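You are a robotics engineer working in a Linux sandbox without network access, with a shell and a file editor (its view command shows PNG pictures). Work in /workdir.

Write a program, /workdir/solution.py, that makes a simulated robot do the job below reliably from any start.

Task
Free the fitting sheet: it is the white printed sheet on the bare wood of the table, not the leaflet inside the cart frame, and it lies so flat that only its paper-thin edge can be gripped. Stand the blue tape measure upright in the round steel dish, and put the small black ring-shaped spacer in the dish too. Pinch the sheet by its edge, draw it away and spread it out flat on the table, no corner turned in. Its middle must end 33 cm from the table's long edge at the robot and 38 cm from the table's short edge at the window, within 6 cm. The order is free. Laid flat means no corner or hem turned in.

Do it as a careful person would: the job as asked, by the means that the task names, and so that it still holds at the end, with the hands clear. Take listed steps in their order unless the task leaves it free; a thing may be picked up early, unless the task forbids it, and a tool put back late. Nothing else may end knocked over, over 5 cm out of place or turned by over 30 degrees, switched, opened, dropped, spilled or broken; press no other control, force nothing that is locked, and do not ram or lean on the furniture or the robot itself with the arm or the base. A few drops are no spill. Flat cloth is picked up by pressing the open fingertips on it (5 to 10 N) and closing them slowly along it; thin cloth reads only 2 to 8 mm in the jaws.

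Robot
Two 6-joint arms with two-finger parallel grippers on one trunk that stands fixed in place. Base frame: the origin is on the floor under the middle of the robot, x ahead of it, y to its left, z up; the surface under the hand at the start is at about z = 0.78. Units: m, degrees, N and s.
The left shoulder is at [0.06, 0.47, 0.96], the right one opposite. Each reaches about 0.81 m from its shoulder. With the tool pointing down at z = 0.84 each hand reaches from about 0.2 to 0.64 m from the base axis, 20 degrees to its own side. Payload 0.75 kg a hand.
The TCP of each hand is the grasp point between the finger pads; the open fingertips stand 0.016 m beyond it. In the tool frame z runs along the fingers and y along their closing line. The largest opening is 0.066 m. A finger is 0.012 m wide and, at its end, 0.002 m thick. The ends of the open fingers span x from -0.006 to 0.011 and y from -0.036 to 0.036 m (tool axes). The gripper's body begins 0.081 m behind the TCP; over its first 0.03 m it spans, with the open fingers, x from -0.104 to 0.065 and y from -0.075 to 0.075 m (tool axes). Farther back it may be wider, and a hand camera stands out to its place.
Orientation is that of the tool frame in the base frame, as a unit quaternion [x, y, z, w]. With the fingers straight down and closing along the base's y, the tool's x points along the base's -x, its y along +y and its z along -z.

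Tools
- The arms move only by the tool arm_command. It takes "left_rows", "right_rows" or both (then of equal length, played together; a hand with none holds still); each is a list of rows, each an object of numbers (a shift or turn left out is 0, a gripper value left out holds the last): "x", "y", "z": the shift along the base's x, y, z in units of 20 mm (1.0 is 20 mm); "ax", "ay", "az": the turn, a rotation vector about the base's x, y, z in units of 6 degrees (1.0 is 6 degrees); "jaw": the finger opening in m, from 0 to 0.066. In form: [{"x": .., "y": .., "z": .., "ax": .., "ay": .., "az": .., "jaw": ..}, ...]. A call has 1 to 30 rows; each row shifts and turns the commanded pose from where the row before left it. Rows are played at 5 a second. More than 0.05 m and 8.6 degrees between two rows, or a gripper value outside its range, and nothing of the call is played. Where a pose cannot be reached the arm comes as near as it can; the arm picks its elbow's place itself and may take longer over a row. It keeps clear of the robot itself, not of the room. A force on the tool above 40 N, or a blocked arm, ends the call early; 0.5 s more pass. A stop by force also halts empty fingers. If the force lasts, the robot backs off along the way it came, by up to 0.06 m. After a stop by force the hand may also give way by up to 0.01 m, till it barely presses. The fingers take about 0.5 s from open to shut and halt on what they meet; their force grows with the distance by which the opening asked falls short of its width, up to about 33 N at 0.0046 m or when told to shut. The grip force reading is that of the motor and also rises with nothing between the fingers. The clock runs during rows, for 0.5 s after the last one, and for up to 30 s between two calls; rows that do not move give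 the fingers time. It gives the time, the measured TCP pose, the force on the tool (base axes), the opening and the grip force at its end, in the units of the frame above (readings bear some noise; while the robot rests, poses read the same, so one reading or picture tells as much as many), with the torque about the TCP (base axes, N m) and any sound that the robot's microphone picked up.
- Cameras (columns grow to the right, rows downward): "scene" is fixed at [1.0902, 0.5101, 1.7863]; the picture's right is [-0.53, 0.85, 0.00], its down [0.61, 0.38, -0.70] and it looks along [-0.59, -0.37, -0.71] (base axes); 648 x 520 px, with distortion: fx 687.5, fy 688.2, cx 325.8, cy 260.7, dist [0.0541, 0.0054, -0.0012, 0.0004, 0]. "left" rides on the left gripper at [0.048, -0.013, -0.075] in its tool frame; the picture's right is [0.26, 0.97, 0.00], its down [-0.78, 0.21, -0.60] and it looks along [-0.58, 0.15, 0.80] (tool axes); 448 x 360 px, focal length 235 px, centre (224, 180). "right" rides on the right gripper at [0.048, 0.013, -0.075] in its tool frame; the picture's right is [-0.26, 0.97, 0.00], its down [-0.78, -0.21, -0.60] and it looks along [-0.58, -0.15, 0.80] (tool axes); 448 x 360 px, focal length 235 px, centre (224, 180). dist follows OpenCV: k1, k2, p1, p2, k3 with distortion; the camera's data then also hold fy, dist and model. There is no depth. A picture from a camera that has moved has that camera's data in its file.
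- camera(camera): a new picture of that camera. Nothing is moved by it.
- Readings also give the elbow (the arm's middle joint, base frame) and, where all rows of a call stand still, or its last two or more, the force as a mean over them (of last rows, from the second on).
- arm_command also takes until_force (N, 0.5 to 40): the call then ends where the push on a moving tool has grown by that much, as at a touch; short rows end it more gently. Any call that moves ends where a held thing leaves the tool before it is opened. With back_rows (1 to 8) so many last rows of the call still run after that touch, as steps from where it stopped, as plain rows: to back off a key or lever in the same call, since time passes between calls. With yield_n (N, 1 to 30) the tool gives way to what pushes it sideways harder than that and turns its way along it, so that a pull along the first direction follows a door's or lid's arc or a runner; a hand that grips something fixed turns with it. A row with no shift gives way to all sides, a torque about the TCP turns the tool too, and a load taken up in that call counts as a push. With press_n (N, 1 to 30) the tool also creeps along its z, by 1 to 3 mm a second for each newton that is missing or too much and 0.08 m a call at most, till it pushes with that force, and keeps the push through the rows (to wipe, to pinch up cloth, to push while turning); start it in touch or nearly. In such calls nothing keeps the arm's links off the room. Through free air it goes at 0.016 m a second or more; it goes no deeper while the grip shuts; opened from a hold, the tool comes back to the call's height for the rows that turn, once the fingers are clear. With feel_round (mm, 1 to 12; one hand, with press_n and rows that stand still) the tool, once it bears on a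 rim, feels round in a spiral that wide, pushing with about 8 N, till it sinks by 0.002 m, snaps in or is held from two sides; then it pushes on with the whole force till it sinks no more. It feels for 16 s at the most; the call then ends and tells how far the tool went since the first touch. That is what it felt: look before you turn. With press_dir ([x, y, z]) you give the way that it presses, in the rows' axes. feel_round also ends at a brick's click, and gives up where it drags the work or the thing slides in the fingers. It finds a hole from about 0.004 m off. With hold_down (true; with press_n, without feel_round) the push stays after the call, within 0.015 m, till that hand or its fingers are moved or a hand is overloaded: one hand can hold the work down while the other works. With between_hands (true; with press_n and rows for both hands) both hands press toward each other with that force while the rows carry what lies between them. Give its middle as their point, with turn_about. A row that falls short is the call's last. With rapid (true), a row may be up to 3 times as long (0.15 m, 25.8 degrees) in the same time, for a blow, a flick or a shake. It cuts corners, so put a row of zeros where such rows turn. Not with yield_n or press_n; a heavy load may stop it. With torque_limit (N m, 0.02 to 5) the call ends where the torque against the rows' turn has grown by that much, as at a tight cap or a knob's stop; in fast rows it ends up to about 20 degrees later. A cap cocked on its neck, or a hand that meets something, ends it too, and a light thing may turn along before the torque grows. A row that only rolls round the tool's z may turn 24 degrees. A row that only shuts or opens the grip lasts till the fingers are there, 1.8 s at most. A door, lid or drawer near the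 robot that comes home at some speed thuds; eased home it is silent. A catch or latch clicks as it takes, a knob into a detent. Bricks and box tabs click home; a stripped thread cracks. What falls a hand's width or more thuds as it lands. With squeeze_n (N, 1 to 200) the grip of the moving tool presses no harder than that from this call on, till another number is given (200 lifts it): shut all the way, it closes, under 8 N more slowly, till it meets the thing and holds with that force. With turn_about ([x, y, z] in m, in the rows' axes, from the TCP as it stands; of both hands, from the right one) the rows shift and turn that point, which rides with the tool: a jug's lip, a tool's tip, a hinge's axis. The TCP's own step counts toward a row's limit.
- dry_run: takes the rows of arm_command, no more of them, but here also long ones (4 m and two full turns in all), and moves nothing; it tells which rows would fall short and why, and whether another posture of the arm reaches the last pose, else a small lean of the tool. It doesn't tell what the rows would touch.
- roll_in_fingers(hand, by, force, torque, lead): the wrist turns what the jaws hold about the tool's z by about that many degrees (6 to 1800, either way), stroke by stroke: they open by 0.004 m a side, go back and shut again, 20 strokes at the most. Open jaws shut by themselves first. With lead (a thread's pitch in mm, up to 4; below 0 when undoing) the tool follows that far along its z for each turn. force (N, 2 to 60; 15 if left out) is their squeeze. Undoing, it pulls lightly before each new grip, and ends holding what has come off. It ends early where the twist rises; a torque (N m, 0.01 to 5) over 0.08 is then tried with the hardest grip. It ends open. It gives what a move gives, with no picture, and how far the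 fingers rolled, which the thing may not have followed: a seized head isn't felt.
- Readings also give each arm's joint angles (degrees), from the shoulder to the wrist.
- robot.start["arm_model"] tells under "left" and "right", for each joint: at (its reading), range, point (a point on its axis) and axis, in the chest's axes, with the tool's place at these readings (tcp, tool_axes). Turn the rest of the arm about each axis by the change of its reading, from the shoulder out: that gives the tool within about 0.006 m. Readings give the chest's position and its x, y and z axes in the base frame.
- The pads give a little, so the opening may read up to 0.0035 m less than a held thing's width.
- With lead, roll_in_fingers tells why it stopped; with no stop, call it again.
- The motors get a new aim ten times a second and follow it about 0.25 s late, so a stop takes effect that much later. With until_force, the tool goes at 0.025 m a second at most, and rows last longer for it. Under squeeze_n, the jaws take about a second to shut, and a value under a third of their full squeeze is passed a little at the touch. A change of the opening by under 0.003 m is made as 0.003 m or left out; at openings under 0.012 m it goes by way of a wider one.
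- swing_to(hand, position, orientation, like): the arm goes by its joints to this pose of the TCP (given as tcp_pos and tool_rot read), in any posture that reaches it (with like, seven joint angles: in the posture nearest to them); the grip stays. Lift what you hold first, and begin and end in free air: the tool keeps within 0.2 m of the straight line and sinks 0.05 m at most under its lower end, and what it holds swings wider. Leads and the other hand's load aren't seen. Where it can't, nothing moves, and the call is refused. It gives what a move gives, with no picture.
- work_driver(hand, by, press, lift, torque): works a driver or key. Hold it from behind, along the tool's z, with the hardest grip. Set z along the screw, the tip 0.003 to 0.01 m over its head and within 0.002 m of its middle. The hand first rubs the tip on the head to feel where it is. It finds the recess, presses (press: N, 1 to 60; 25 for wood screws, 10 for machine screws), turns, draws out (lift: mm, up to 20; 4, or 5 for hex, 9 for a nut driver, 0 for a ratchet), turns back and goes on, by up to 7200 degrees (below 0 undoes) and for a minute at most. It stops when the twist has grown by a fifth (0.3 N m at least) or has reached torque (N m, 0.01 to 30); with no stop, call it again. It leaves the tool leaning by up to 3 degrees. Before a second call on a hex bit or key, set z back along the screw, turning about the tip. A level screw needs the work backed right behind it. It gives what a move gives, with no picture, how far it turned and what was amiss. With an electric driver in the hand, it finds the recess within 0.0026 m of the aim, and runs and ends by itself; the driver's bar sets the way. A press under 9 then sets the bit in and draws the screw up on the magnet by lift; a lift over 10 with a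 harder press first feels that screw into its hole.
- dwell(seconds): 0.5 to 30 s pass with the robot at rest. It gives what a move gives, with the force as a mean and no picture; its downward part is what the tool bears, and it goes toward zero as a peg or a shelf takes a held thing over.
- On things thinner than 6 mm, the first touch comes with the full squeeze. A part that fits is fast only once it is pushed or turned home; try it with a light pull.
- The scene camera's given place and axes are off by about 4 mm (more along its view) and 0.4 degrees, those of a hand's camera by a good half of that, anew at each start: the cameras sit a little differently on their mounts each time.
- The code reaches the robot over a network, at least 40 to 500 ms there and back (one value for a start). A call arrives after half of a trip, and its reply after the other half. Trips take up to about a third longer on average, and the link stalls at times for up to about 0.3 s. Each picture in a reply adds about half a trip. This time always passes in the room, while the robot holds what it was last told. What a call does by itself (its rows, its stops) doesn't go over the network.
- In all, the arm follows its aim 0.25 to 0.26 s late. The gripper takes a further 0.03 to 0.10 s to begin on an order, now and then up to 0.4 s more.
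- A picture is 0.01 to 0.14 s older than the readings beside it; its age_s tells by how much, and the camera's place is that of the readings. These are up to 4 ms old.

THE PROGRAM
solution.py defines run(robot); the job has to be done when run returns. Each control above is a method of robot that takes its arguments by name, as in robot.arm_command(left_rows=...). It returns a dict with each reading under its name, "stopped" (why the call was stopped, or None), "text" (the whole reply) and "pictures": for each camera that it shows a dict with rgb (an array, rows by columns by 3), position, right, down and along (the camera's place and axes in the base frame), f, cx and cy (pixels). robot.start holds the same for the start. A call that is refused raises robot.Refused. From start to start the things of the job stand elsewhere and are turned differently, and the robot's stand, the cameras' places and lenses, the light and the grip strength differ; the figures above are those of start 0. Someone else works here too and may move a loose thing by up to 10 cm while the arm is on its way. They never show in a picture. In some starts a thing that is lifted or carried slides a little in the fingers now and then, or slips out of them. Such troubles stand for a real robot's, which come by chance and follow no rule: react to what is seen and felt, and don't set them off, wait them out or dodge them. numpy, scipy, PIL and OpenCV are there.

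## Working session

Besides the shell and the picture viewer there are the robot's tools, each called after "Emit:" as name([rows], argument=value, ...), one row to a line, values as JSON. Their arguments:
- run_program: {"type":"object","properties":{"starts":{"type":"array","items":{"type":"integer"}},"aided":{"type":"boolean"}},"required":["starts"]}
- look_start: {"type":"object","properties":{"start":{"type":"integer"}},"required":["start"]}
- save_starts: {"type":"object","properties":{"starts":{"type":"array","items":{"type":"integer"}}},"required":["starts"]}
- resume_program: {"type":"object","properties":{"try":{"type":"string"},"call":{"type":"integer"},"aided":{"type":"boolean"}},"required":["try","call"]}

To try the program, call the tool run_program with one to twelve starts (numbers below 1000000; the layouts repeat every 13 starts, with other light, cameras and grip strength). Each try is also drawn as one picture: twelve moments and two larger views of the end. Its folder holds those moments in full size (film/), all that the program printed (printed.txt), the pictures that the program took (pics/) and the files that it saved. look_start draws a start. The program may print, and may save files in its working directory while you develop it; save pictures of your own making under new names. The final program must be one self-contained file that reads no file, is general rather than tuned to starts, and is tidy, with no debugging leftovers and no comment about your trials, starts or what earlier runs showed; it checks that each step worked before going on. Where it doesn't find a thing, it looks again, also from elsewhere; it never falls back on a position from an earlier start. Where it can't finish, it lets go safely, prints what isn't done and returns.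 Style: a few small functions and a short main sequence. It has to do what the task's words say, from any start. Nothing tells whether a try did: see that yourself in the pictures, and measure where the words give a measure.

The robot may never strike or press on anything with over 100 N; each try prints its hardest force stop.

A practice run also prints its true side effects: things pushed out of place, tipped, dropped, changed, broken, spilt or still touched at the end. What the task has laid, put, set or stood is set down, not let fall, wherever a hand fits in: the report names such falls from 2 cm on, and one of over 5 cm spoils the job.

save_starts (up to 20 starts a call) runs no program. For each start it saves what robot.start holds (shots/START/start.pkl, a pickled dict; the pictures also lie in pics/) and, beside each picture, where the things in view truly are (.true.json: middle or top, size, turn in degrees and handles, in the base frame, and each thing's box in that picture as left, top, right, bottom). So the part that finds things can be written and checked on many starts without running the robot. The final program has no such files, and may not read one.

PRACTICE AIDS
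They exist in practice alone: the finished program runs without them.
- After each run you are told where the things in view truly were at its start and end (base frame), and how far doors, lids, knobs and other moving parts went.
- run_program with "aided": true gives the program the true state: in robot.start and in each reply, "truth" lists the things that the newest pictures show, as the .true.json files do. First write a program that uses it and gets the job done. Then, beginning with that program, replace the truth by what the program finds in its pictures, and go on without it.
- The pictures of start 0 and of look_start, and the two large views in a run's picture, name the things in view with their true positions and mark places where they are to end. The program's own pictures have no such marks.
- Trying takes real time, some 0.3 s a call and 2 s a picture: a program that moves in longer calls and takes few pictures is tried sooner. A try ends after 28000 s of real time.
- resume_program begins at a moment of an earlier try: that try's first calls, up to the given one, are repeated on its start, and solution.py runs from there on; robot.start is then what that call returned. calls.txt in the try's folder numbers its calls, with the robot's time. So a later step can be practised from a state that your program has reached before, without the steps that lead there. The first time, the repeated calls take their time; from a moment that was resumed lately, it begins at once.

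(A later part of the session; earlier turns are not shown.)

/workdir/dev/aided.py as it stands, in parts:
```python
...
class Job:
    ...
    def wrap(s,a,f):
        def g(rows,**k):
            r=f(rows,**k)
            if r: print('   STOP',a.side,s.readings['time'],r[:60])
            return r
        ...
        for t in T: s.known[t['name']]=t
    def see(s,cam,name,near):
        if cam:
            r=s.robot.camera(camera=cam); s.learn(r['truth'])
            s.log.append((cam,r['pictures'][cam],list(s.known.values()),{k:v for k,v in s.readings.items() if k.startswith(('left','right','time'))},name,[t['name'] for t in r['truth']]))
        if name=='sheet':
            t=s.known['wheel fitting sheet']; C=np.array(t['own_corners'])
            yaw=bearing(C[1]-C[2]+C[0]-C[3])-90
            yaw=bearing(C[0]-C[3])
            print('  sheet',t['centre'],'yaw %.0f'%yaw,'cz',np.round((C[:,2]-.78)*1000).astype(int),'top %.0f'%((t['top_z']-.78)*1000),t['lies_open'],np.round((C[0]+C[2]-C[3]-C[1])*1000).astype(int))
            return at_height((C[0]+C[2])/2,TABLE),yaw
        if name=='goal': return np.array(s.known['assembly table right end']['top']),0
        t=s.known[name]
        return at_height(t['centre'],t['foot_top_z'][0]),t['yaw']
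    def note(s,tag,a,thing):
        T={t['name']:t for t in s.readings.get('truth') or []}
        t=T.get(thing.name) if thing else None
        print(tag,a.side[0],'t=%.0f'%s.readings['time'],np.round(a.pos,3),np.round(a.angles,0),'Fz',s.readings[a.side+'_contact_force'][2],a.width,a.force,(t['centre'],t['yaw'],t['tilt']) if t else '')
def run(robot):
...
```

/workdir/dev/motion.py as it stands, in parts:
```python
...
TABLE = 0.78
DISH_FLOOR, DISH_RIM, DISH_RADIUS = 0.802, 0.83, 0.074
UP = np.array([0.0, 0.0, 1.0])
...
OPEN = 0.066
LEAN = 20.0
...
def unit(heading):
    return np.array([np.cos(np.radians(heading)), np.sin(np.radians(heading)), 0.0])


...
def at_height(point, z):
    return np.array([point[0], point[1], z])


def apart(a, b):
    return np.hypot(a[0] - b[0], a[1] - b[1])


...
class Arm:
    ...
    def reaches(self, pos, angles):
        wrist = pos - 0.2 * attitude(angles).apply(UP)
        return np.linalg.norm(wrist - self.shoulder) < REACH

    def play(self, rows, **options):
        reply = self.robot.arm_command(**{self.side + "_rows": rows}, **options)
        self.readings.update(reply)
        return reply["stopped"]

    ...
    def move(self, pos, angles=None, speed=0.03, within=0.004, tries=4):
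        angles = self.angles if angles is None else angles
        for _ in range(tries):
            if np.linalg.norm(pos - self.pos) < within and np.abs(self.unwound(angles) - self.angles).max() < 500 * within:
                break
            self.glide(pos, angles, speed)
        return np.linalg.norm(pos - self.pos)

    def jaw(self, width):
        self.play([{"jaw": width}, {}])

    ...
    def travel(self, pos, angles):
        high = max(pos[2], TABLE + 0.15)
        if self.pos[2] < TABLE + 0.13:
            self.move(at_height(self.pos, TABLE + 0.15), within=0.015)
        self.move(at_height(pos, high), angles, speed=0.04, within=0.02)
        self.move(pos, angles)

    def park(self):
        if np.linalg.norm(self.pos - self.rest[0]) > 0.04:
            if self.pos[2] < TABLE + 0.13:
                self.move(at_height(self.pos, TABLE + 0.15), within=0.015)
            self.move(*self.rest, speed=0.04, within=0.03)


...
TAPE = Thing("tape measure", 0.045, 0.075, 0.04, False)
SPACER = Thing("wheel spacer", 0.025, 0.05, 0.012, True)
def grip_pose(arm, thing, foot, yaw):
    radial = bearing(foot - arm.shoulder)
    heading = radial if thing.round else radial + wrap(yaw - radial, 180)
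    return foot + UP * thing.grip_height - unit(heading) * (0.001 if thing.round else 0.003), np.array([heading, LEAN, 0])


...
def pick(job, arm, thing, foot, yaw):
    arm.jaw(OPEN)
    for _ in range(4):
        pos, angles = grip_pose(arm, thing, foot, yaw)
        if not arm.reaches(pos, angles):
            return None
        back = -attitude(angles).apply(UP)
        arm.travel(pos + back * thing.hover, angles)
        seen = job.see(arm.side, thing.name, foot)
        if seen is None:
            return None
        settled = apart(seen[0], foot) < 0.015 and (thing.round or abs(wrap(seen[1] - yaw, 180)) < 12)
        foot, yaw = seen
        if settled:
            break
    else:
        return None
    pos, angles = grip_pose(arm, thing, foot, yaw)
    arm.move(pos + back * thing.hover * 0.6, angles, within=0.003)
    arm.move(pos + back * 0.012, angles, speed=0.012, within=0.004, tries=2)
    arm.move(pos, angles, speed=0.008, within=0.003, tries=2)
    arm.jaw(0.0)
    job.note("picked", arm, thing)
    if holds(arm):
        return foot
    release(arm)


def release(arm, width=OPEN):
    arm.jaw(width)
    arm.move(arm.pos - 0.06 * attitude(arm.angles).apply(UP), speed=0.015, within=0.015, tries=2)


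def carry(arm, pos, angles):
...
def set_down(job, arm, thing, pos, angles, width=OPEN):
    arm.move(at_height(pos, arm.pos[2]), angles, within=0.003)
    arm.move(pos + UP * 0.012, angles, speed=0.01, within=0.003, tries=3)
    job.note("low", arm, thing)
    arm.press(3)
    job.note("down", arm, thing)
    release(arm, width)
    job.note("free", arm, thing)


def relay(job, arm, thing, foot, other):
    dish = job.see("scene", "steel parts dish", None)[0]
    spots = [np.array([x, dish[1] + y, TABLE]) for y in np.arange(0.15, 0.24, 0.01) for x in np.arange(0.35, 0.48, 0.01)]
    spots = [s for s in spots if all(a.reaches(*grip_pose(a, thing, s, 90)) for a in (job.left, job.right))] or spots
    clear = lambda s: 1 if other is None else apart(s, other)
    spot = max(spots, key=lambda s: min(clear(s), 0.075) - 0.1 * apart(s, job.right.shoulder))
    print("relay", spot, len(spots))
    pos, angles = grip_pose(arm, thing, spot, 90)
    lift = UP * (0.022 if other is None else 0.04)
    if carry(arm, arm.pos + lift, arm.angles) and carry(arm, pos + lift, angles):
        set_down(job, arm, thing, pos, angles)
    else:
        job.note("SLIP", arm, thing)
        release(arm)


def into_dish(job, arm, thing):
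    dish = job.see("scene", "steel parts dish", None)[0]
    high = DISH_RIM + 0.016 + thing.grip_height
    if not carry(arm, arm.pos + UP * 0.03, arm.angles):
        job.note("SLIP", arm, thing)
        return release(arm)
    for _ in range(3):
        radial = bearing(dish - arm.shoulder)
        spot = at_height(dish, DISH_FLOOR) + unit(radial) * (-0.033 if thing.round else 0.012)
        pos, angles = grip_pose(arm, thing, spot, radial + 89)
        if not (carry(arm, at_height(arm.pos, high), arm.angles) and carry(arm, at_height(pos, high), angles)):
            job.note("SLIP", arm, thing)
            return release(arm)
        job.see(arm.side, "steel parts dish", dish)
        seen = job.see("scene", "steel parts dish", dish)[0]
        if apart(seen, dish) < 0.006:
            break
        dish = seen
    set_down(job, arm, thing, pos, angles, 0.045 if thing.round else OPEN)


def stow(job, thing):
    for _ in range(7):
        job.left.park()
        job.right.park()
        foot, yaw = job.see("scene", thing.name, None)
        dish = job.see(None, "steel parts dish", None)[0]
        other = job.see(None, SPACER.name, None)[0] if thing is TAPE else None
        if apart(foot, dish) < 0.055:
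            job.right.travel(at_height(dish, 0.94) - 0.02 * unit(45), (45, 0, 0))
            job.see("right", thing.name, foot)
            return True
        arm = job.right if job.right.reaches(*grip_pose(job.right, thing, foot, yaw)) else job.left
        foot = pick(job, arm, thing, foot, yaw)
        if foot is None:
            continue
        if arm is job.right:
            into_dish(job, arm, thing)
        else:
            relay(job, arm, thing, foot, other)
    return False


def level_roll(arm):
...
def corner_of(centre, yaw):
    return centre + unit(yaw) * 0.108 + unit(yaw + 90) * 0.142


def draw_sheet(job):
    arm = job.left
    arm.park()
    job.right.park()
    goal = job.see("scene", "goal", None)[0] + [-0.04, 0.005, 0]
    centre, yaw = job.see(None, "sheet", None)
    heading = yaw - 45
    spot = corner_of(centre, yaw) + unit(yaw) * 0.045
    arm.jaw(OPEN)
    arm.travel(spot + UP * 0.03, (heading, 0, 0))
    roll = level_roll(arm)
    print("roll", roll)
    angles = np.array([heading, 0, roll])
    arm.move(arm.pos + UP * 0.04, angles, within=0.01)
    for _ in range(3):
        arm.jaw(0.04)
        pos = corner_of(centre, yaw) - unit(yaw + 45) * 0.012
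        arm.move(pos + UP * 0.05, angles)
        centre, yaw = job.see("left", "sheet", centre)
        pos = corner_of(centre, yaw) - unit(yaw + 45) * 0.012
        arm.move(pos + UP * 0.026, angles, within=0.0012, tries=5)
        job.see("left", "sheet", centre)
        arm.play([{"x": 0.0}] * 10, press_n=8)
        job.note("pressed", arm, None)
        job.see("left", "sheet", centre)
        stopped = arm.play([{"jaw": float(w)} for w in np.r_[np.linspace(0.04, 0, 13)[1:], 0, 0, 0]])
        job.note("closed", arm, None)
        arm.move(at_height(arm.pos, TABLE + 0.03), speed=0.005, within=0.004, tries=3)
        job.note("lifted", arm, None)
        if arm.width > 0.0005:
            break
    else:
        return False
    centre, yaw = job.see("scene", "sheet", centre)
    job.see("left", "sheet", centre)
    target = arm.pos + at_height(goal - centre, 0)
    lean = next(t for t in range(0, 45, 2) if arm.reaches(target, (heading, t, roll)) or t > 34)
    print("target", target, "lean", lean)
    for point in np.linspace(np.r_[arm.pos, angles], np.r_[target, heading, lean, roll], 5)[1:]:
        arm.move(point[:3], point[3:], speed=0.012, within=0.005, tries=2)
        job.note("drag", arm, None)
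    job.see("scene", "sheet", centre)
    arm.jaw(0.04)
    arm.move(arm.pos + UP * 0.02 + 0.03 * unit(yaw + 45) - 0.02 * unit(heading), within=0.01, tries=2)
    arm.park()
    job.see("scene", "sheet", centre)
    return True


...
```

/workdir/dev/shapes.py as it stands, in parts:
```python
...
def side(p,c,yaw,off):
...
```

Emit:
resume_program(try="021_start1", call=133, aided=true)

```text
start 1: the program ran to its end; ended at 185 s after 27 calls; force stops 0; side effects: none; picture: runs/024_start1/film.png
truly, at the start (base frame, m): tape measure middle [0.402, 0.086, 0.814], turned -147.0 degrees; parts dish top [0.38, -0.14, 0.802], turned 90.0 degrees; wheel spacer middle [0.484, 0.159, 0.791], turned -96.0 degrees; wheel fitting sheet middle [0.415, 0.135, 0.78], its own corners [[0.533, 0.001, 0.78], [0.513, 0.284, 0.78], [0.297, 0.269, 0.78], [0.317, -0.014, 0.78]], 100% lying open; assembly table right end top [0.61, 0.14, 0.78], turned 90.0 degrees; steel parts dish middle [0.38, -0.14, 0.809], turned 90.0 degrees; lock nut middle [0.512, -0.218, 0.849], turned 90.0 degrees
truly, at the end (base frame, m): tape measure middle [0.403, -0.15, 0.836], turned 159.0 degrees; parts dish top [0.38, -0.14, 0.802], turned 90.0 degrees; wheel spacer middle [0.356, -0.164, 0.813], turned -136.0 degrees; wheel fitting sheet middle [0.434, 0.161, 0.78], its own corners [[0.558, 0.033, 0.78], [0.524, 0.315, 0.78], [0.31, 0.29, 0.78], [0.343, 0.008, 0.78]], 100% lying open; assembly table right end top [0.61, 0.14, 0.78], turned 90.0 degrees; tow handle middle [0.763, 0.4, 0.793], turned 90.0 degrees; rubber mallet middle [0.9, 0.245, 0.809], turned -177.0 degrees; steel parts dish middle [0.38, -0.14, 0.809], turned 90.0 degrees; left rear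 strut middle [0.824, 0.119, 0.785], turned 123.0 degrees; lock nut middle [0.512, -0.218, 0.849], turned 90.0 degrees; right rear strut middle [0.845, 0.033, 0.785], turned -122.0 degrees
roll0 0.31
VAR dr=2,F=18
dr 2.0(2.0) op 40 out 8 F 18(22) e 2,7,17.3 31:3/3^0 20:7/7^0 11:11/12^0 0:18/18^0 w 0.0 25.7 18/19^0
```

Emit:
resume_program(try="021_start1", call=133, aided=true)

```text
start 1: the program ran to its end; ended at 194 s after 34 calls; force stops 0; side effects: none; picture: runs/025_start1/film.png
truly, at the start (base frame, m): tape measure middle [0.402, 0.086, 0.814], turned -147.0 degrees; parts dish top [0.38, -0.14, 0.802], turned 90.0 degrees; wheel spacer middle [0.484, 0.159, 0.791], turned -96.0 degrees; wheel fitting sheet middle [0.415, 0.135, 0.78], its own corners [[0.533, 0.001, 0.78], [0.513, 0.284, 0.78], [0.297, 0.269, 0.78], [0.317, -0.014, 0.78]], 100% lying open; assembly table right end top [0.61, 0.14, 0.78], turned 90.0 degrees; steel parts dish middle [0.38, -0.14, 0.809], turned 90.0 degrees; lock nut middle [0.512, -0.218, 0.849], turned 90.0 degrees
truly, at the end (base frame, m): tape measure middle [0.403, -0.15, 0.836], turned 159.0 degrees; parts dish top [0.38, -0.14, 0.802], turned 90.0 degrees; wheel spacer middle [0.356, -0.164, 0.813], turned -136.0 degrees; wheel fitting sheet middle [0.591, 0.13, 0.781], its own corners [[0.718, 0.006, 0.786], [0.667, 0.277, 0.786], [0.463, 0.255, 0.78], [0.505, -0.026, 0.78]], 100% lying open; assembly table right end top [0.61, 0.14, 0.78], turned 90.0 degrees; tow handle middle [0.763, 0.4, 0.793], turned 90.0 degrees; rubber mallet middle [0.9, 0.245, 0.809], turned -177.0 degrees; left rear strut middle [0.824, 0.119, 0.785], turned 123.0 degrees; steel parts dish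 middle [0.38, -0.14, 0.809], turned 90.0 degrees; right rear strut middle [0.845, 0.033, 0.785], turned -122.0 degrees; lock nut middle [0.512, -0.218, 0.849], turned 90.0 degrees
roll0 0.31
VAR dr=-2,F=18
   STOP left 176.4 stopped in row 3 (left hand): the held thing left the tool; 
dr -2.0(-1.8) op 40 out 8 F 18(21) e 1,1,16.0 30:6/6^0 19:0/7^5! 10:-6/9^4 2:-10/8^5 w 0.0012 32.9 -9/12^19 HELD
drawn 22 [0.591, 0.131, 0.782] yaw 8 cz [ 6 15  0  0] top 16 1.0 [16 13 -9] 0.0012
end [0.591, 0.13, 0.781] yaw 9 cz [6 6 0 0] top 8 1.0 [ 9 10  0] 0.0402
```

Emit:
resume_program(try="021_start1", call=133, aided=true)

```text
start 1: the program ran to its end; ended at 184 s after 27 calls; force stops 0; side effects: none; picture: runs/026_start1/film.png
truly, at the start (base frame, m): tape measure middle [0.402, 0.086, 0.814], turned -147.0 degrees; parts dish top [0.38, -0.14, 0.802], turned 90.0 degrees; wheel spacer middle [0.484, 0.159, 0.791], turned -96.0 degrees; wheel fitting sheet middle [0.415, 0.135, 0.78], its own corners [[0.533, 0.001, 0.78], [0.513, 0.284, 0.78], [0.297, 0.269, 0.78], [0.317, -0.014, 0.78]], 100% lying open; assembly table right end top [0.61, 0.14, 0.78], turned 90.0 degrees; steel parts dish middle [0.38, -0.14, 0.809], turned 90.0 degrees; lock nut middle [0.512, -0.218, 0.849], turned 90.0 degrees
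truly, at the end (base frame, m): tape measure middle [0.403, -0.15, 0.836], turned 159.0 degrees; parts dish top [0.38, -0.14, 0.802], turned 90.0 degrees; wheel spacer middle [0.356, -0.164, 0.813], turned -136.0 degrees; wheel fitting sheet middle [0.433, 0.163, 0.78], its own corners [[0.558, 0.036, 0.78], [0.522, 0.317, 0.78], [0.308, 0.29, 0.78], [0.344, 0.008, 0.78]], 100% lying open; assembly table right end top [0.61, 0.14, 0.78], turned 90.0 degrees; tow handle middle [0.763, 0.4, 0.793], turned 90.0 degrees; rubber mallet middle [0.9, 0.245, 0.809], turned -177.0 degrees; steel parts dish middle [0.38, -0.14, 0.809], turned 90.0 degrees; left rear strut middle [0.824, 0.119, 0.785], turned 123.0 degrees; lock nut middle [0.512, -0.218, 0.849], turned 90.0 degrees; right rear strut middle [0.845, 0.033, 0.785], turned -122.0 degrees
roll0 0.31
VAR dr=1,F=8
dr 1.0(1.0) op 40 out 8 F 8(13) e 2,3,17.0 30:4/4^0 20:8/9^0 10:14/14^0 0:20/21^0 w 0.0 25.3 20/21^0
```

```bash
cd /workdir && cat > dev/queue.txt <<'E'
dr=-1,F=18
dr=-3,F=18
dr=-4.2,F=18
E
```

```text
(no output)
```

Emit:
resume_program(try="021_start1", call=133, aided=true)

```text
start 1: the program ran to its end; ended at 194 s after 33 calls; force stops 0; side effects: none; picture: runs/027_start1/film.png
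truly, at the start (base frame, m): tape measure middle [0.402, 0.086, 0.814], turned -147.0 degrees; parts dish top [0.38, -0.14, 0.802], turned 90.0 degrees; wheel spacer middle [0.484, 0.159, 0.791], turned -96.0 degrees; wheel fitting sheet middle [0.415, 0.135, 0.78], its own corners [[0.533, 0.001, 0.78], [0.513, 0.284, 0.78], [0.297, 0.269, 0.78], [0.317, -0.014, 0.78]], 100% lying open; assembly table right end top [0.61, 0.14, 0.78], turned 90.0 degrees; steel parts dish middle [0.38, -0.14, 0.809], turned 90.0 degrees; lock nut middle [0.512, -0.218, 0.849], turned 90.0 degrees
truly, at the end (base frame, m): tape measure middle [0.403, -0.15, 0.836], turned 159.0 degrees; parts dish top [0.38, -0.14, 0.802], turned 90.0 degrees; wheel spacer middle [0.356, -0.164, 0.813], turned -136.0 degrees; wheel fitting sheet middle [0.58, 0.136, 0.78], its own corners [[0.704, 0.008, 0.78], [0.658, 0.282, 0.784], [0.456, 0.264, 0.78], [0.49, -0.018, 0.78]], 100% lying open; assembly table right end top [0.61, 0.14, 0.78], turned 90.0 degrees; tow handle middle [0.763, 0.4, 0.793], turned 90.0 degrees; rubber mallet middle [0.9, 0.245, 0.809], turned -177.0 degrees; left rear strut middle [0.824, 0.119, 0.785], turned 123.0 degrees; steel parts dish middle [0.38, -0.14, 0.809], turned 90.0 degrees; right rear strut middle [0.845, 0.033, 0.785], turned -122.0 degrees; lock nut middle [0.512, -0.218, 0.849], turned 90.0 degrees
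roll0 0.02
VAR dr=-1,F=18
   STOP left 175.8 stopped in row 3 (left hand): the held thing left the tool; 
   STOP left 177.8 stopped in row 3 (left hand): the held thing left the tool; 
dr -1.0(-1.0) op 40 out 8 F 18(20) e 1,2,16.2 31:3/4^0 20:-5/4^3! 10:-15/4^6! 2:-13/6^6 w 0.0015 32.6 -13/6^19 HELD
drawn 20 [0.58, 0.137, 0.782] yaw 6 cz [ 2 16  0  0] top 17 1.0 [ 18  11 -14] 0.0015
end [0.58, 0.136, 0.78] yaw 7 cz [0 4 0 0] top 4 1.0 [12  8 -4] 0.0405
```

Emit:
resume_program(try="021_start1", call=133, aided=true)

```text
start 1: the program ran to its end; ended at 183 s after 25 calls; force stops 0; side effects: none; picture: runs/028_start1/film.png
truly, at the start (base frame, m): tape measure middle [0.402, 0.086, 0.814], turned -147.0 degrees; parts dish top [0.38, -0.14, 0.802], turned 90.0 degrees; wheel spacer middle [0.484, 0.159, 0.791], turned -96.0 degrees; wheel fitting sheet middle [0.415, 0.135, 0.78], its own corners [[0.533, 0.001, 0.78], [0.513, 0.284, 0.78], [0.297, 0.269, 0.78], [0.317, -0.014, 0.78]], 100% lying open; assembly table right end top [0.61, 0.14, 0.78], turned 90.0 degrees; steel parts dish middle [0.38, -0.14, 0.809], turned 90.0 degrees; lock nut middle [0.512, -0.218, 0.849], turned 90.0 degrees
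truly, at the end (base frame, m): tape measure middle [0.403, -0.15, 0.836], turned 159.0 degrees; parts dish top [0.38, -0.14, 0.802], turned 90.0 degrees; wheel spacer middle [0.356, -0.164, 0.813], turned -136.0 degrees; wheel fitting sheet middle [0.378, 0.184, 0.78], its own corners [[0.448, 0.02, 0.78], [0.509, 0.292, 0.78], [0.309, 0.349, 0.78], [0.238, 0.074, 0.779]], 100% lying open; assembly table right end top [0.61, 0.14, 0.78], turned 90.0 degrees; tow handle middle [0.763, 0.4, 0.793], turned 90.0 degrees; rubber mallet middle [0.9, 0.245, 0.809], turned -177.0 degrees; steel parts dish middle [0.38, -0.14, 0.809], turned 90.0 degrees; left rear strut middle [0.824, 0.119, 0.785], turned 123.0 degrees; lock nut middle [0.512, -0.218, 0.849], turned 90.0 degrees; right rear strut middle [0.845, 0.033, 0.785], turned -122.0 degrees
roll0 0.31
VAR dr=-3,F=18
   STOP left 177.1 stopped in row 3 (left hand): the held thing left the tool; 
dr -3.0(-2.7) op 40 out 8 F 18(21) e 2,2,16.6 30:0/1^0 21:3/3^0 13:-5/1^0! 0:-7/2^1 w 0.0 25.5 -7/2^1
```

Emit:
resume_program(try="021_start1", call=133, aided=true)

```text
start 1: the program ran to its end; ended at 190 s after 27 calls; force stops 0; side effects: none; picture: runs/029_start1/film.png
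truly, at the start (base frame, m): tape measure middle [0.402, 0.086, 0.814], turned -147.0 degrees; parts dish top [0.38, -0.14, 0.802], turned 90.0 degrees; wheel spacer middle [0.484, 0.159, 0.791], turned -96.0 degrees; wheel fitting sheet middle [0.415, 0.135, 0.78], its own corners [[0.533, 0.001, 0.78], [0.513, 0.284, 0.78], [0.297, 0.269, 0.78], [0.317, -0.014, 0.78]], 100% lying open; assembly table right end top [0.61, 0.14, 0.78], turned 90.0 degrees; steel parts dish middle [0.38, -0.14, 0.809], turned 90.0 degrees; lock nut middle [0.512, -0.218, 0.849], turned 90.0 degrees
truly, at the end (base frame, m): tape measure middle [0.403, -0.15, 0.836], turned 159.0 degrees; parts dish top [0.38, -0.14, 0.802], turned 90.0 degrees; wheel spacer middle [0.356, -0.164, 0.813], turned -136.0 degrees; wheel fitting sheet middle [0.37, 0.183, 0.78], its own corners [[0.439, 0.018, 0.78], [0.502, 0.292, 0.78], [0.3, 0.347, 0.78], [0.23, 0.072, 0.778]], 100% lying open; assembly table right end top [0.61, 0.14, 0.78], turned 90.0 degrees; tow handle middle [0.763, 0.4, 0.793], turned 90.0 degrees; rubber mallet middle [0.9, 0.245, 0.809], turned -177.0 degrees; steel parts dish middle [0.38, -0.14, 0.809], turned 90.0 degrees; left rear strut middle [0.824, 0.119, 0.785], turned 123.0 degrees; lock nut middle [0.512, -0.218, 0.849], turned 90.0 degrees; right rear strut middle [0.845, 0.033, 0.785], turned -122.0 degrees
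roll0 0.31
VAR dr=-4.2,F=18
   STOP left 188.3 stopped in row 4 (left hand): the held thing left the tool; 
dr -4.2(-3.8) op 40 out 8 F 18(20) e 2,4,16.6 30:0/1^0 21:0/1^0 10:0/2^1 0:-8/2^17 w 0.0 3.7 -11/-6^3
```

```bash
cd /workdir && python3 - <<'E'
import re
s=open('dev/motion.py').read()
a=s.index('def relay'); b=s.index('def stow')
s=s[:a]+'''def relay(job, arm, thing, foot, other):
    sheet = job.sheet
    spots = [np.array([sheet[0] + x, sheet[1] + y, TABLE]) for y in np.arange(-0.11, 0, 0.01) for x in np.arange(-0.075, 0.07, 0.01)]
    spots = [s for s in spots if all(a.reaches(*grip_pose(a, thing, s, 90)) for a in (job.left, job.right))] or spots
    clear = lambda s: 1 if other is None else apart(s, other)
    spot = max(spots, key=lambda s: min(clear(s), 0.075) - 0.1 * apart(s, job.right.shoulder))
    pos, angles = grip_pose(arm, thing, spot, 90)
    lift = UP * (0.022 if other is None else 0.04)
    if carry(arm, arm.pos + lift, arm.angles) and carry(arm, pos + lift, angles):
        set_down(job, arm, thing, pos, angles)
    else:
        job.note("SLIP", arm, thing)
        release(arm)


def into_dish(job, arm, thing, dish):
    high = DISH_RIM + 0.016 + thing.grip_height
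    for k in range(3):
        spot = at_height(dish, DISH_FLOOR) + unit(0) * (-0.033 if thing.round else 0.012)
        angles = np.array([0 if thing.round else 90, LEAN, 0])
        pos = spot + UP * thing.grip_height
        entry = at_height(pos + [-0.008, 0.09, 0], high)
        if not (k or carry(arm, at_height(arm.pos, high), arm.angles) and carry(arm, entry, angles)) or not carry(arm, at_height(pos, high), angles):
            job.note("SLIP", arm, thing)
            return release(arm)
        job.see(arm.side, "steel parts dish", dish)
        seen = job.see("scene", "steel parts dish", dish)[0]
        if apart(seen, dish) < 0.006:
            break
        print("DISH MOVED", dish, seen)
        dish = seen
    set_down(job, arm, thing, pos, angles, 0.045 if thing.round else OPEN)


'''+s[b:]
s=s.replace('''job.right.travel(at_height(dish, 0.94) - 0.02 * unit(45), (45, 0, 0))''','''job.right.travel(at_height(dish, 0.93) - 0.03 * unit(10), (10, 0, 0))''')
s=s.replace("into_dish(job, arm, thing)\n","into_dish(job, arm, thing, dish)\n")
s=s.replace('''        arm.travel(pos + back * thing.hover, angles)
''','''        arm.travel(pos + back * thing.hover - unit(angles[0]) * thing.radius / 2, angles)
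''')
s=s.replace('''        foot, yaw = seen
''','''        if not settled: print("MOVED", thing.name, foot, yaw, seen)
        foot, yaw = seen
''')
s=s.replace('''    arm.move(pos + back * thing.hover * 0.6, angles, within=0.003)''','''    arm.move(pos + back * thing.hover * 0.7, angles, within=0.003)''')
s=s.replace('''    job.note("picked", arm, thing)
''','').replace('''    job.note("low", arm, thing)
''','').replace('''    job.note("down", arm, thing)
''','''    z = arm.pos[2] - pos[2]
''').replace('job.note("free", arm, thing)','job.note("set %.0f" % (z * 1000), arm, thing)')
a=s.index('def draw_sheet')
s=s[:a]+'''def draw_sheet(job):
    arm = job.left
    arm.park()
    job.right.park()
    goal = job.see("scene", "goal", None)[0] + [-0.04, 0.005, 0]
    centre, yaw = job.see(None, "sheet", None)
    heading = yaw - 45
    spot = corner_of(centre, yaw) + unit(yaw) * 0.045
    arm.jaw(OPEN)
    arm.travel(spot + UP * 0.03, (heading, 0, 0))
    level = level_roll(arm)
    arm.move(arm.pos + UP * 0.04, (heading, 0, level), within=0.01)
    for bias in (-1.1, -1.9, -2.7, -0.3):
        angles = np.array([heading, 0, level + bias])
        arm.jaw(0.04)
        pos = corner_of(centre, yaw) - unit(yaw + 45) * 0.012
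        arm.move(pos + UP * 0.05, angles)
        centre, yaw = job.see("left", "sheet", centre, 0)
        pos = corner_of(centre, yaw) - unit(yaw + 45) * 0.012
        arm.move(pos + UP * 0.024, angles, within=0.0008, tries=5)
        arm.play([{"x": 0.0}] * 10, press_n=18)
        print("level %.2f bias %.2f" % (level, arm.angles[2] - level), np.round((arm.pos - pos) * 1000))
        job.see("left", "sheet", centre, 0)
        for widths in np.split(np.linspace(0.04, 0, 13)[1:], 4):
            arm.play([{"jaw": float(w)} for w in widths])
        arm.play([{"jaw": 0.0}] * 3)
        arm.move(at_height(arm.pos, TABLE + 0.03), speed=0.005, within=0.004, tries=3)
        centre, yaw = job.see("left", "sheet", centre)
        print("w", arm.width, arm.force)
        if arm.width > 0.0005:
            break
    else:
        return False
    centre, yaw = job.see("scene", "sheet", centre, 0)
    turn = -yaw - 2
    target = at_height(goal + Rotation.from_euler("z", -yaw, degrees=True).apply(arm.pos - centre), TABLE + 0.028)
    heading += turn
    lean = next(t for t in range(0, 45, 2) if arm.reaches(target, (heading, t, 0)) or t > 34)
    for point in np.linspace(np.r_[arm.pos, angles], np.r_[target, heading, lean, angles[2]], 5)[1:]:
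        arm.move(point[:3], point[3:], speed=0.012, within=0.005, tries=2)
    print("lean", lean, "w", arm.width, arm.force)
    job.see("scene", "sheet", centre, 0)
    arm.jaw(0.04)
    arm.move(arm.pos + UP * 0.03 + 0.03 * unit(heading + 90), within=0.01, tries=2)
    arm.park()
    job.see("scene", "sheet", centre)
    return True


def main(job):
    job.sheet = job.see(None, "sheet", None, 0)[0]
    corner = job.see(None, "goal", None)[0] + [-0.33, 0.38, 0]
    job.left.travel(corner + [0.07, -0.1, 0.27], (0, 0, 0))
    job.see("left", "goal", None)
    stow(job, TAPE)
    stow(job, SPACER)
    draw_sheet(job)
'''
open('dev/motion.py','w').write(s)
s=open('dev/aided.py').read()
s=s.replace("def see(s,cam,name,near):","def see(s,cam,name,near,say=1):").replace("            print('  sheet'","            if say: print('  sheet'")
s=s.replace("""print(tag,a.side[0],'t=%.0f'%s.readings['time'],np.round(a.pos,3),np.round(a.angles,0),'Fz',s.readings[a.side+'_contact_force'][2],a.width,a.force,(t['centre'],t['yaw'],t['tilt']) if t else '')""","""print(tag,a.side[0],'t=%.0f'%s.readings['time'],*((t['centre'],t['yaw'],t['tilt']) if t else ''))""")
s=s.replace("print('   STOP',a.side,s.readings['time'],r[:60])","print('STOP',s.readings['time'],r.split(':')[-1][:22])")
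s=s.replace("""            return at_height((C[0]+C[2])/2,TABLE),yaw""","""            return at_height((C[0]+C[2])/2,TABLE),yaw""")
open('dev/aided.py','w').write(s)
E
cat > solution.py <<'E'
import sys; sys.path.insert(0,'/workdir/dev')
from aided import run
E
```

```text
(no output)
```

Emit:
run_program(starts=[0,3,4,5,8,9,10,11], aided=true)

```text
start 0: the program ran to its end; ended at 357 s after 299 calls; force stops 0; side effects: none; picture: runs/030_start0/film.png
truly, at the start (base frame, m): tape measure middle [0.447, 0.099, 0.814], turned -138.0 degrees; parts dish top [0.38, -0.14, 0.802], turned 90.0 degrees; wheel spacer middle [0.373, 0.06, 0.791], turned -141.0 degrees; wheel fitting sheet middle [0.415, 0.135, 0.78], its own corners [[0.533, 0.001, 0.78], [0.513, 0.284, 0.78], [0.297, 0.269, 0.78], [0.317, -0.014, 0.78]], 100% lying open; assembly table right end top [0.61, 0.14, 0.78], turned 90.0 degrees; steel parts dish middle [0.38, -0.14, 0.809], turned 90.0 degrees; lock nut middle [0.512, -0.218, 0.849], turned 90.0 degrees
truly, at the end (base frame, m): tape measure middle [0.513, 0.095, 0.814], turned 80.0 degrees; parts dish top [0.38, -0.14, 0.802], turned 90.0 degrees; wheel spacer middle [0.35, -0.142, 0.813], turned 156.0 degrees; wheel fitting sheet middle [0.539, 0.19, 0.781], its own corners [[0.582, 0.017, 0.78], [0.669, 0.271, 0.798], [0.496, 0.363, 0.781], [0.384, 0.102, 0.78]], 100% lying open; assembly table right end top [0.61, 0.14, 0.78], turned 90.0 degrees; steel parts dish middle [0.38, -0.14, 0.809], turned 90.0 degrees; lock nut middle [0.512, -0.218, 0.849], turned 90.0 degrees; lock nut middle [0.333, -0.542, 0.849], turned 90.0 degrees
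set 8 l t=41 [0.431, 0.042, 0.814] 97.0 1
set 5 l t=69 [0.432, 0.025, 0.814] 90.0 1
set 1 l t=99 [0.435, 0.023, 0.814] 91.0 1
set -0 l t=127 [0.433, 0.023, 0.814] 92.0 1
set 1 l t=156 [0.434, 0.025, 0.814] 93.0 1
STOP 173.7  the held thing left t
SLIP l t=174 [0.436, 0.027, 0.813] 94.0 1
STOP 196.4  the held thing left t
SLIP l t=198 [0.426, 0.036, 0.814] 97.0 0
set 1 r t=236 [0.35, -0.142, 0.813] 156.0 0
  sheet [0.423, 0.133, 0.78] yaw 4 cz [0 0 0 0] top 0 1.0 [-1 -1  0]
level 0.15 bias -0.63 [ 4. -1. 16.]
STOP 275.2  the held thing left t
STOP 278.8  the held thing left t
  sheet [0.428, 0.141, 0.78] yaw 2 cz [0 3 0 0] top 3 1.0 [ 8  8 -3]
w 0.0 25.8
level 0.15 bias -1.33 [ 2.  1. 16.]
STOP 297.8  the held thing left t
  sheet [0.433, 0.147, 0.78] yaw 1 cz [0 4 0 0] top 4 1.0 [ 9  9 -4]
w 0.0 25.5
level 0.15 bias -2.42 [ 1.  1. 16.]
  sheet [0.433, 0.147, 0.78] yaw 1 cz [0 0 0 0] top 0 1.0 [8 9 0]
w 0.0 26.1
level 0.15 bias 0.06 [ 8. -3. 16.]
STOP 335.9  the held thing left t
  sheet [0.44, 0.153, 0.782] yaw -3 cz [ 6 21  0  0] top 21 1.0 [ 16  13 -15]
w 0.0012 33.3
lean 24 w 0.0012 32.9
  sheet [0.539, 0.19, 0.781] yaw -23 cz [ 0 18  1  0] top 18 1.0 [ 25   7 -17]

start 3: the program ran to its end; ended at 268 s after 226 calls; force stops 0; side effects: none; picture: runs/030_start3/film.png
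truly, at the start (base frame, m): tape measure middle [0.367, 0.205, 0.814], turned 169.0 degrees; parts dish top [0.38, -0.19, 0.802], turned 90.0 degrees; wheel spacer middle [0.479, 0.034, 0.791], turned 86.0 degrees; wheel fitting sheet middle [0.415, 0.085, 0.78], its own corners [[0.533, -0.049, 0.78], [0.513, 0.234, 0.78], [0.297, 0.219, 0.78], [0.317, -0.064, 0.78]], 100% lying open; assembly table right end top [0.61, 0.09, 0.78], turned 90.0 degrees; steel parts dish middle [0.38, -0.19, 0.809], turned 90.0 degrees; lock nut middle [0.513, -0.268, 0.849], turned 90.0 degrees; tow handle middle [0.762, 0.35, 0.793], turned 90.0 degrees
truly, at the end (base frame, m): tape measure middle [0.395, -0.184, 0.836], turned 90.0 degrees; parts dish top [0.38, -0.19, 0.802], turned 90.0 degrees; wheel spacer middle [0.352, -0.189, 0.813], turned 24.0 degrees; wheel fitting sheet middle [0.533, 0.118, 0.781], its own corners [[0.585, -0.053, 0.78], [0.654, 0.205, 0.789], [0.481, 0.288, 0.78], [0.383, 0.022, 0.78]], 100% lying open; assembly table right end top [0.61, 0.09, 0.78], turned 90.0 degrees; steel parts dish middle [0.38, -0.19, 0.809], turned 90.0 degrees; lock nut middle [0.513, -0.268, 0.849], turned 90.0 degrees
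set 11 l t=37 [0.34, -0.026, 0.814] 87.0 0
set -0 r t=70 [0.394, -0.184, 0.836] 90.0 1
set -1 l t=109 [0.338, -0.022, 0.791] 74.0 0
set 8 r t=144 [0.352, -0.189, 0.813] 24.0 0
  sheet [0.42, 0.095, 0.78] yaw 6 cz [0 0 0 0] top 0 1.0 [0 0 0]
level 0.28 bias -0.60 [ 7. -3. 16.]
STOP 183.2  the held thing left t
  sheet [0.383, 0.127, 0.78] yaw -15 cz [ 0  2  0 -1] top 4 1.0 [15  2 -1]
w 0.0 25.4
level 0.28 bias -1.62 [ 3. -1. 16.]
STOP 211.3  the held thing left t
  sheet [0.388, 0.128, 0.781] yaw -12 cz [0 1 0 0] top 9 1.0 [18  6 -1]
w 0.0 26.1
level 0.28 bias -2.01 [ 3. -2. 16.]
STOP 227.9  the held thing left t
  sheet [0.404, 0.123, 0.782] yaw -7 cz [1 8 0 0] top 12 1.0 [23 11 -7]
w 0.0 26.1
level 0.28 bias -0.43 [ 3. -3. 16.]
STOP 245.2  the held thing left t
  sheet [0.421, 0.137, 0.784] yaw -8 cz [ 0 22  1  0] top 26 1.0 [ 36  23 -21]
w 0.0012 33.2
lean 28 w 0.0012 32.9
  sheet [0.533, 0.118, 0.781] yaw -20 cz [0 9 0 0] top 12 1.0 [29  8 -9]

start 4: the program ran to its end; ended at 293 s after 210 calls; force stops 4, the hardest at 89 N; side effects: none; picture: runs/030_start4/film.png
truly, at the start (base frame, m): tape measure middle [0.485, 0.204, 0.814], turned 78.0 degrees; parts dish top [0.38, -0.09, 0.802], turned 90.0 degrees; wheel spacer middle [0.473, 0.061, 0.791], turned 145.0 degrees; wheel fitting sheet middle [0.415, 0.185, 0.78], its own corners [[0.533, 0.051, 0.78], [0.513, 0.334, 0.78], [0.297, 0.319, 0.78], [0.317, 0.036, 0.78]], 100% lying open; assembly table right end top [0.61, 0.19, 0.78], turned 90.0 degrees; steel parts dish middle [0.38, -0.09, 0.809], turned 90.0 degrees; lock nut middle [0.512, -0.168, 0.849], turned 90.0 degrees
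truly, at the end (base frame, m): tape measure middle [0.393, -0.089, 0.836], turned 89.0 degrees; parts dish top [0.38, -0.09, 0.802], turned 90.0 degrees; wheel spacer middle [0.341, -0.088, 0.813], turned 63.0 degrees; wheel fitting sheet middle [0.574, 0.181, 0.78], its own corners [[0.686, 0.043, 0.78], [0.667, 0.317, 0.788], [0.462, 0.32, 0.78], [0.47, 0.036, 0.78]], 100% lying open; assembly table right end top [0.61, 0.19, 0.78], turned 90.0 degrees; steel parts dish middle [0.38, -0.09, 0.809], turned 90.0 degrees; lock nut middle [0.512, -0.168, 0.849], turned 90.0 degrees
set 3 l t=42 [0.337, 0.079, 0.814] 90.0 0
set 0 r t=81 [0.393, -0.089, 0.836] 89.0 1
set 1 l t=125 [0.326, 0.076, 0.791] 147.0 0
set 1 r t=165 [0.341, -0.088, 0.813] 63.0 0
  sheet [0.403, 0.185, 0.78] yaw 6 cz [0 0 0 0] top 0 1.0 [0 0 0]
level -1.56 bias -0.10 [ 7. -2. 18.]
  sheet [0.414, 0.196, 0.78] yaw 5 cz [0 0 0 0] top 0 1.0 [ 0 -1  0]
w 0.0 22.6
level -1.56 bias -1.27 [ 5. -1. 17.]
  sheet [0.42, 0.204, 0.78] yaw 6 cz [0 5 0 0] top 5 1.0 [ 0  1 -5]
w 0.0 22.2
level -1.56 bias -2.17 [ 6. -1. 17.]
STOP 260.2  the held thing left t
  sheet [0.421, 0.21, 0.781] yaw 2 cz [ 0 15  0  0] top 15 1.0 [ 13  14 -15]
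w 0.0014 29.1
lean 20 w 0.0014 28.6
STOP 283.4  the force on the tool
STOP 284.7  the force on the tool
STOP 285.9  the force on the tool
STOP 288.7  the force on the tool
  sheet [0.574, 0.181, 0.78] yaw 2 cz [0 8 0 0] top 8 1.0 [11 10 -8]

start 5: the program ran to its end; ended at 207 s after 158 calls; force stops 0; side effects: none; picture: runs/030_start5/film.png
truly, at the start (base frame, m): tape measure middle [0.333, 0.233, 0.814], turned 15.0 degrees; parts dish top [0.38, -0.14, 0.802], turned 90.0 degrees; wheel spacer middle [0.479, 0.004, 0.791], turned -67.0 degrees; wheel fitting sheet middle [0.415, 0.135, 0.78], its own corners [[0.533, 0.001, 0.78], [0.513, 0.284, 0.78], [0.297, 0.269, 0.78], [0.317, -0.014, 0.78]], 100% lying open; assembly table right end top [0.61, 0.14, 0.78], turned 90.0 degrees; steel parts dish middle [0.38, -0.14, 0.809], turned 90.0 degrees; lock nut middle [0.512, -0.218, 0.849], turned 90.0 degrees; tow handle middle [0.763, 0.4, 0.793], turned 90.0 degrees
truly, at the end (base frame, m): tape measure middle [0.392, -0.141, 0.836], turned -90.0 degrees; parts dish top [0.38, -0.14, 0.802], turned 90.0 degrees; wheel spacer middle [0.341, -0.133, 0.813], turned -113.0 degrees; wheel fitting sheet middle [0.56, 0.156, 0.782], its own corners [[0.647, 0.0, 0.78], [0.663, 0.266, 0.788], [0.474, 0.313, 0.783], [0.433, 0.032, 0.78]], 100% lying open; assembly table right end top [0.61, 0.14, 0.78], turned 90.0 degrees; steel parts dish middle [0.38, -0.14, 0.809], turned 90.0 degrees; lock nut middle [0.512, -0.218, 0.849], turned 90.0 degrees; lock nut middle [0.333, -0.542, 0.849], turned 90.0 degrees
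set -5 l t=37 [0.34, 0.009, 0.814] -89.0 1
set 2 r t=71 [0.392, -0.141, 0.836] -90.0 0
set 1 r t=112 [0.341, -0.133, 0.813] -113.0 0
  sheet [0.414, 0.135, 0.78] yaw 4 cz [0 0 0 0] top 0 1.0 [0 0 0]
level 0.33 bias -0.71 [ 3.  1. 16.]
STOP 153.2  the held thing left t
STOP 156.1  the held thing left t
  sheet [0.375, 0.17, 0.78] yaw -15 cz [ 0  0  0 -2] top 4 1.0 [15  2  2]
w 0.0 16.6
level 0.33 bias -1.55 [ 0.  0. 16.]
  sheet [0.413, 0.153, 0.785] yaw 0 cz [14 12  2  0] top 20 1.0 [23 24  4]
w 0.0016 4.6
lean 26 w 0.0016 5.1
  sheet [0.56, 0.156, 0.782] yaw -9 cz [0 8 3 0] top 16 1.0 [25 15 -5]

start 8: the program ran to its end; ended at 289 s after 190 calls; force stops 0; side effects: none; picture: runs/030_start8/film.png
truly, at the start (base frame, m): tape measure middle [0.332, 0.044, 0.814], turned -81.0 degrees; parts dish top [0.38, -0.19, 0.802], turned 90.0 degrees; wheel spacer middle [0.429, 0.102, 0.791], turned 131.0 degrees; wheel fitting sheet middle [0.415, 0.085, 0.78], its own corners [[0.533, -0.049, 0.78], [0.513, 0.234, 0.78], [0.297, 0.219, 0.78], [0.317, -0.064, 0.78]], 100% lying open; assembly table right end top [0.61, 0.09, 0.78], turned 90.0 degrees; steel parts dish middle [0.38, -0.19, 0.809], turned 90.0 degrees; lock nut middle [0.512, -0.268, 0.849], turned 90.0 degrees
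truly, at the end (base frame, m): tape measure middle [0.396, -0.182, 0.836], turned -90.0 degrees; parts dish top [0.38, -0.19, 0.802], turned 90.0 degrees; wheel spacer middle [0.353, -0.195, 0.813], turned 58.0 degrees; wheel fitting sheet middle [0.397, 0.119, 0.781], its own corners [[0.45, -0.051, 0.78], [0.53, 0.215, 0.781], [0.344, 0.289, 0.781], [0.247, 0.022, 0.78]], 100% lying open; assembly table right end top [0.61, 0.09, 0.78], turned 90.0 degrees; tow handle middle [0.763, 0.35, 0.793], turned 90.0 degrees; rubber mallet middle [0.9, 0.195, 0.809], turned -177.0 degrees; steel parts dish middle [0.38, -0.19, 0.809], turned 90.0 degrees; left rear strut middle [0.824, 0.069, 0.785], turned 123.0 degrees; right rear strut middle [0.845, -0.017, 0.785], turned -122.0 degrees; lock nut middle [0.512, -0.268, 0.849], turned 90.0 degrees
set -0 r t=49 [0.396, -0.182, 0.836] -90.0 0
set -1 l t=93 [0.33, -0.025, 0.791] 115.0 0
set 1 r t=135 [0.353, -0.195, 0.813] 58.0 0
  sheet [0.408, 0.082, 0.78] yaw 2 cz [0 0 0 0] top 0 1.0 [1 0 0]
level -0.06 bias -0.89 [ 3. -2. 17.]
STOP 188.1  the held thing left t
  sheet [0.412, 0.083, 0.78] yaw 2 cz [0 0 0 0] top 1 1.0 [2 1 0]
w 0.0 25.4
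level -0.06 bias -1.53 [ 7. -3. 17.]
STOP 217.0  the held thing left t
  sheet [0.409, 0.078, 0.78] yaw -1 cz [0 2 0 0] top 2 1.0 [ 3  0 -2]
w 0.0 25.8
level -0.06 bias -2.09 [ 7. -3. 17.]
STOP 247.5  the held thing left t
  sheet [0.379, 0.11, 0.78] yaw -20 cz [ 0  1  0 -2] top 4 1.0 [17  1  1]
w 0.0 9.5
level -0.06 bias -0.19 [ 6. -3. 18.]
  sheet [0.397, 0.119, 0.781] yaw -20 cz [0 0 1 0] top 4 1.0 [18  1  1]
w 0.0 25.9

start 9: the program ran to its end; ended at 308 s after 228 calls; force stops 0; side effects: none; picture: runs/030_start9/film.png
truly, at the start (base frame, m): tape measure middle [0.349, 0.246, 0.814], turned -165.0 degrees; parts dish top [0.38, -0.14, 0.802], turned 90.0 degrees; wheel spacer middle [0.364, 0.129, 0.791], turned -128.0 degrees; wheel fitting sheet middle [0.415, 0.135, 0.78], its own corners [[0.533, 0.001, 0.78], [0.513, 0.284, 0.78], [0.297, 0.269, 0.78], [0.317, -0.014, 0.78]], 100% lying open; assembly table right end top [0.61, 0.14, 0.78], turned 90.0 degrees; steel parts dish middle [0.38, -0.14, 0.809], turned 90.0 degrees; lock nut middle [0.512, -0.218, 0.849], turned 90.0 degrees; tow handle middle [0.763, 0.4, 0.793], turned 90.0 degrees
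truly, at the end (base frame, m): tape measure middle [0.395, -0.135, 0.836], turned 89.0 degrees; wheel spacer middle [0.346, -0.137, 0.813], turned 158.0 degrees; wheel fitting sheet middle [0.581, 0.137, 0.781], its own corners [[0.696, 0.0, 0.78], [0.667, 0.272, 0.789], [0.467, 0.274, 0.78], [0.48, -0.01, 0.78]], 100% lying open; assembly table right end top [0.61, 0.14, 0.78], turned 90.0 degrees; steel parts dish middle [0.38, -0.14, 0.809], turned 90.0 degrees; lock nut middle [0.512, -0.218, 0.849], turned 90.0 degrees
set -5 l t=46 [0.342, 0.023, 0.814] 91.0 0
set 1 r t=84 [0.395, -0.135, 0.836] 89.0 1
set 1 l t=123 [0.343, 0.025, 0.791] -135.0 0
set 1 r t=160 [0.346, -0.137, 0.813] 158.0 0
  sheet [0.417, 0.137, 0.78] yaw 5 cz [0 0 0 0] top 0 1.0 [0 0 0]
level 0.46 bias -0.64 [ 5. -1. 16.]
STOP 208.4  the held thing left t
  sheet [0.388, 0.167, 0.78] yaw -10 cz [0 3 0 0] top 6 1.0 [11  5 -3]
w 0.0 26.0
level 0.46 bias -1.80 [ 2.  0. 16.]
  sheet [0.387, 0.174, 0.78] yaw -11 cz [0 1 0 0] top 2 1.0 [13  6 -1]
w 0.0 25.3
level 0.46 bias -2.47 [ 4. -2. 16.]
  sheet [0.386, 0.173, 0.78] yaw -10 cz [0 1 0 0] top 2 1.0 [12  6 -1]
w 0.0 25.6
level 0.46 bias 0.23 [ 8. -3. 16.]
STOP 283.3  the held thing left t
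  sheet [0.413, 0.161, 0.782] yaw -3 cz [ 1 18  0  0] top 18 1.0 [ 19  13 -17]
w 0.0013 33.1
lean 24 w 0.0013 33.3
  sheet [0.581, 0.137, 0.781] yaw 3 cz [0 9 0 0] top 12 1.0 [16 12 -9]

start 10: the program ran to its end; ended at 315 s after 229 calls; force stops 4, the hardest at 46 N; side effects: tape measure tipped; picture: runs/030_start10/film.png
truly, at the start (base frame, m): tape measure middle [0.307, 0.281, 0.814], turned 45.0 degrees; parts dish top [0.38, -0.09, 0.802], turned 90.0 degrees; wheel spacer middle [0.513, 0.054, 0.791], turned 73.0 degrees; wheel fitting sheet middle [0.415, 0.185, 0.78], its own corners [[0.533, 0.051, 0.78], [0.513, 0.334, 0.78], [0.297, 0.319, 0.78], [0.317, 0.036, 0.78]], 100% lying open; assembly table right end top [0.61, 0.19, 0.78], turned 90.0 degrees; steel parts dish middle [0.38, -0.09, 0.809], turned 90.0 degrees; lock nut middle [0.513, -0.168, 0.849], turned 90.0 degrees
truly, at the end (base frame, m): tape measure middle [0.656, 0.355, 0.796], turned -42.0 degrees; parts dish top [0.38, -0.09, 0.802], turned 90.0 degrees; wheel spacer middle [0.354, -0.093, 0.813], turned -12.0 degrees; wheel fitting sheet middle [0.423, 0.193, 0.78], its own corners [[0.533, 0.052, 0.78], [0.529, 0.336, 0.78], [0.313, 0.333, 0.78], [0.317, 0.049, 0.78]], 100% lying open; assembly table right end top [0.61, 0.19, 0.78], turned 90.0 degrees; steel parts dish middle [0.38, -0.09, 0.809], turned 90.0 degrees; lock nut middle [0.513, -0.168, 0.849], turned 90.0 degrees
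STOP 25.2  the held thing left t
SLIP l t=26 [0.315, 0.195, 0.814] -23.0 1
STOP 44.8  the held thing left t
SLIP l t=46 [0.345, 0.209, 0.796] -27.0 90
set 2 l t=167 [0.33, 0.075, 0.791] 56.0 0
set 1 r t=199 [0.354, -0.093, 0.813] -12.0 0
  sheet [0.423, 0.193, 0.78] yaw 1 cz [0 0 0 0] top 0 1.0 [0 0 0]
STOP 230.0  the force on the tool
level -1.61 bias 0.48 [ 8. -1. 47.]
STOP 294.3  the force on the tool
  sheet [0.423, 0.192, 0.78] yaw 1 cz [0 0 0 0] top 0 1.0 [0 0 0]
w 0.0296 0.1
STOP 299.8  the force on the tool
STOP 305.5  the force on the tool
lean 30 w 0.0299 0.8
  sheet [0.423, 0.193, 0.78] yaw 1 cz [0 0 0 0] top 0 1.0 [0 0 0]

start 11: the program ran to its end; ended at 281 s after 230 calls; force stops 4, the hardest at 40 N; side effects: none; picture: runs/030_start11/film.png
truly, at the start (base frame, m): tape measure middle [0.435, 0.221, 0.814], turned 177.0 degrees; parts dish top [0.38, -0.14, 0.802], turned 90.0 degrees; wheel spacer middle [0.332, 0.072, 0.791], turned 63.0 degrees; wheel fitting sheet middle [0.415, 0.135, 0.78], its own corners [[0.533, 0.001, 0.78], [0.513, 0.284, 0.78], [0.297, 0.269, 0.78], [0.317, -0.014, 0.78]], 100% lying open; assembly table right end top [0.61, 0.14, 0.78], turned 90.0 degrees; steel parts dish middle [0.38, -0.14, 0.809], turned 90.0 degrees; lock nut middle [0.513, -0.218, 0.849], turned 90.0 degrees
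truly, at the end (base frame, m): tape measure middle [0.395, -0.132, 0.836], turned 91.0 degrees; parts dish top [0.38, -0.14, 0.802], turned 90.0 degrees; wheel fitting sheet middle [0.465, 0.157, 0.78], its own corners [[0.585, 0.025, 0.78], [0.559, 0.308, 0.78], [0.344, 0.288, 0.78], [0.37, 0.005, 0.78]], 100% lying open; assembly table right end top [0.61, 0.14, 0.78], turned 90.0 degrees; tow handle middle [0.762, 0.4, 0.793], turned 90.0 degrees; rubber mallet middle [0.9, 0.245, 0.809], turned -177.0 degrees; steel parts dish middle [0.38, -0.14, 0.809], turned 90.0 degrees; left rear strut middle [0.824, 0.119, 0.785], turned 123.0 degrees; lock nut middle [0.513, -0.218, 0.849], turned 90.0 degrees; right rear strut middle [0.845, 0.034, 0.785], turned -122.0 degrees
STOP 19.8  the force on the tool
STOP 22.6  the force on the tool
STOP 41.8  the force on the tool
STOP 44.7  the force on the tool
set 9 l t=86 [0.396, 0.014, 0.814] 87.0 0
set 0 r t=119 [0.395, -0.132, 0.836] 91.0 1
set -1 r t=164 [0.358, -0.148, 0.813] -2.0 0
  sheet [0.419, 0.135, 0.78] yaw 4 cz [0 0 0 0] top 0 1.0 [0 1 0]
level -1.51 bias -0.35 [ 9. -2. 19.]
  sheet [0.434, 0.143, 0.78] yaw 5 cz [0 0 0 0] top 0 1.0 [0 0 0]
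w 0.0 25.2
level -1.51 bias -1.64 [ 4. -2. 19.]
  sheet [0.445, 0.147, 0.78] yaw 5 cz [0 0 0 0] top 0 1.0 [0 0 0]
w 0.0 25.8
level -1.51 bias -2.31 [ 4. -3. 20.]
  sheet [0.454, 0.145, 0.78] yaw 7 cz [0 0 0 0] top 0 1.0 [1 0 0]
w 0.0 25.2
level -1.51 bias 0.46 [ 8. -4. 19.]
  sheet [0.465, 0.157, 0.78] yaw 5 cz [0 0 0 0] top 0 1.0 [0 0 0]
w 0.0 24.9
```

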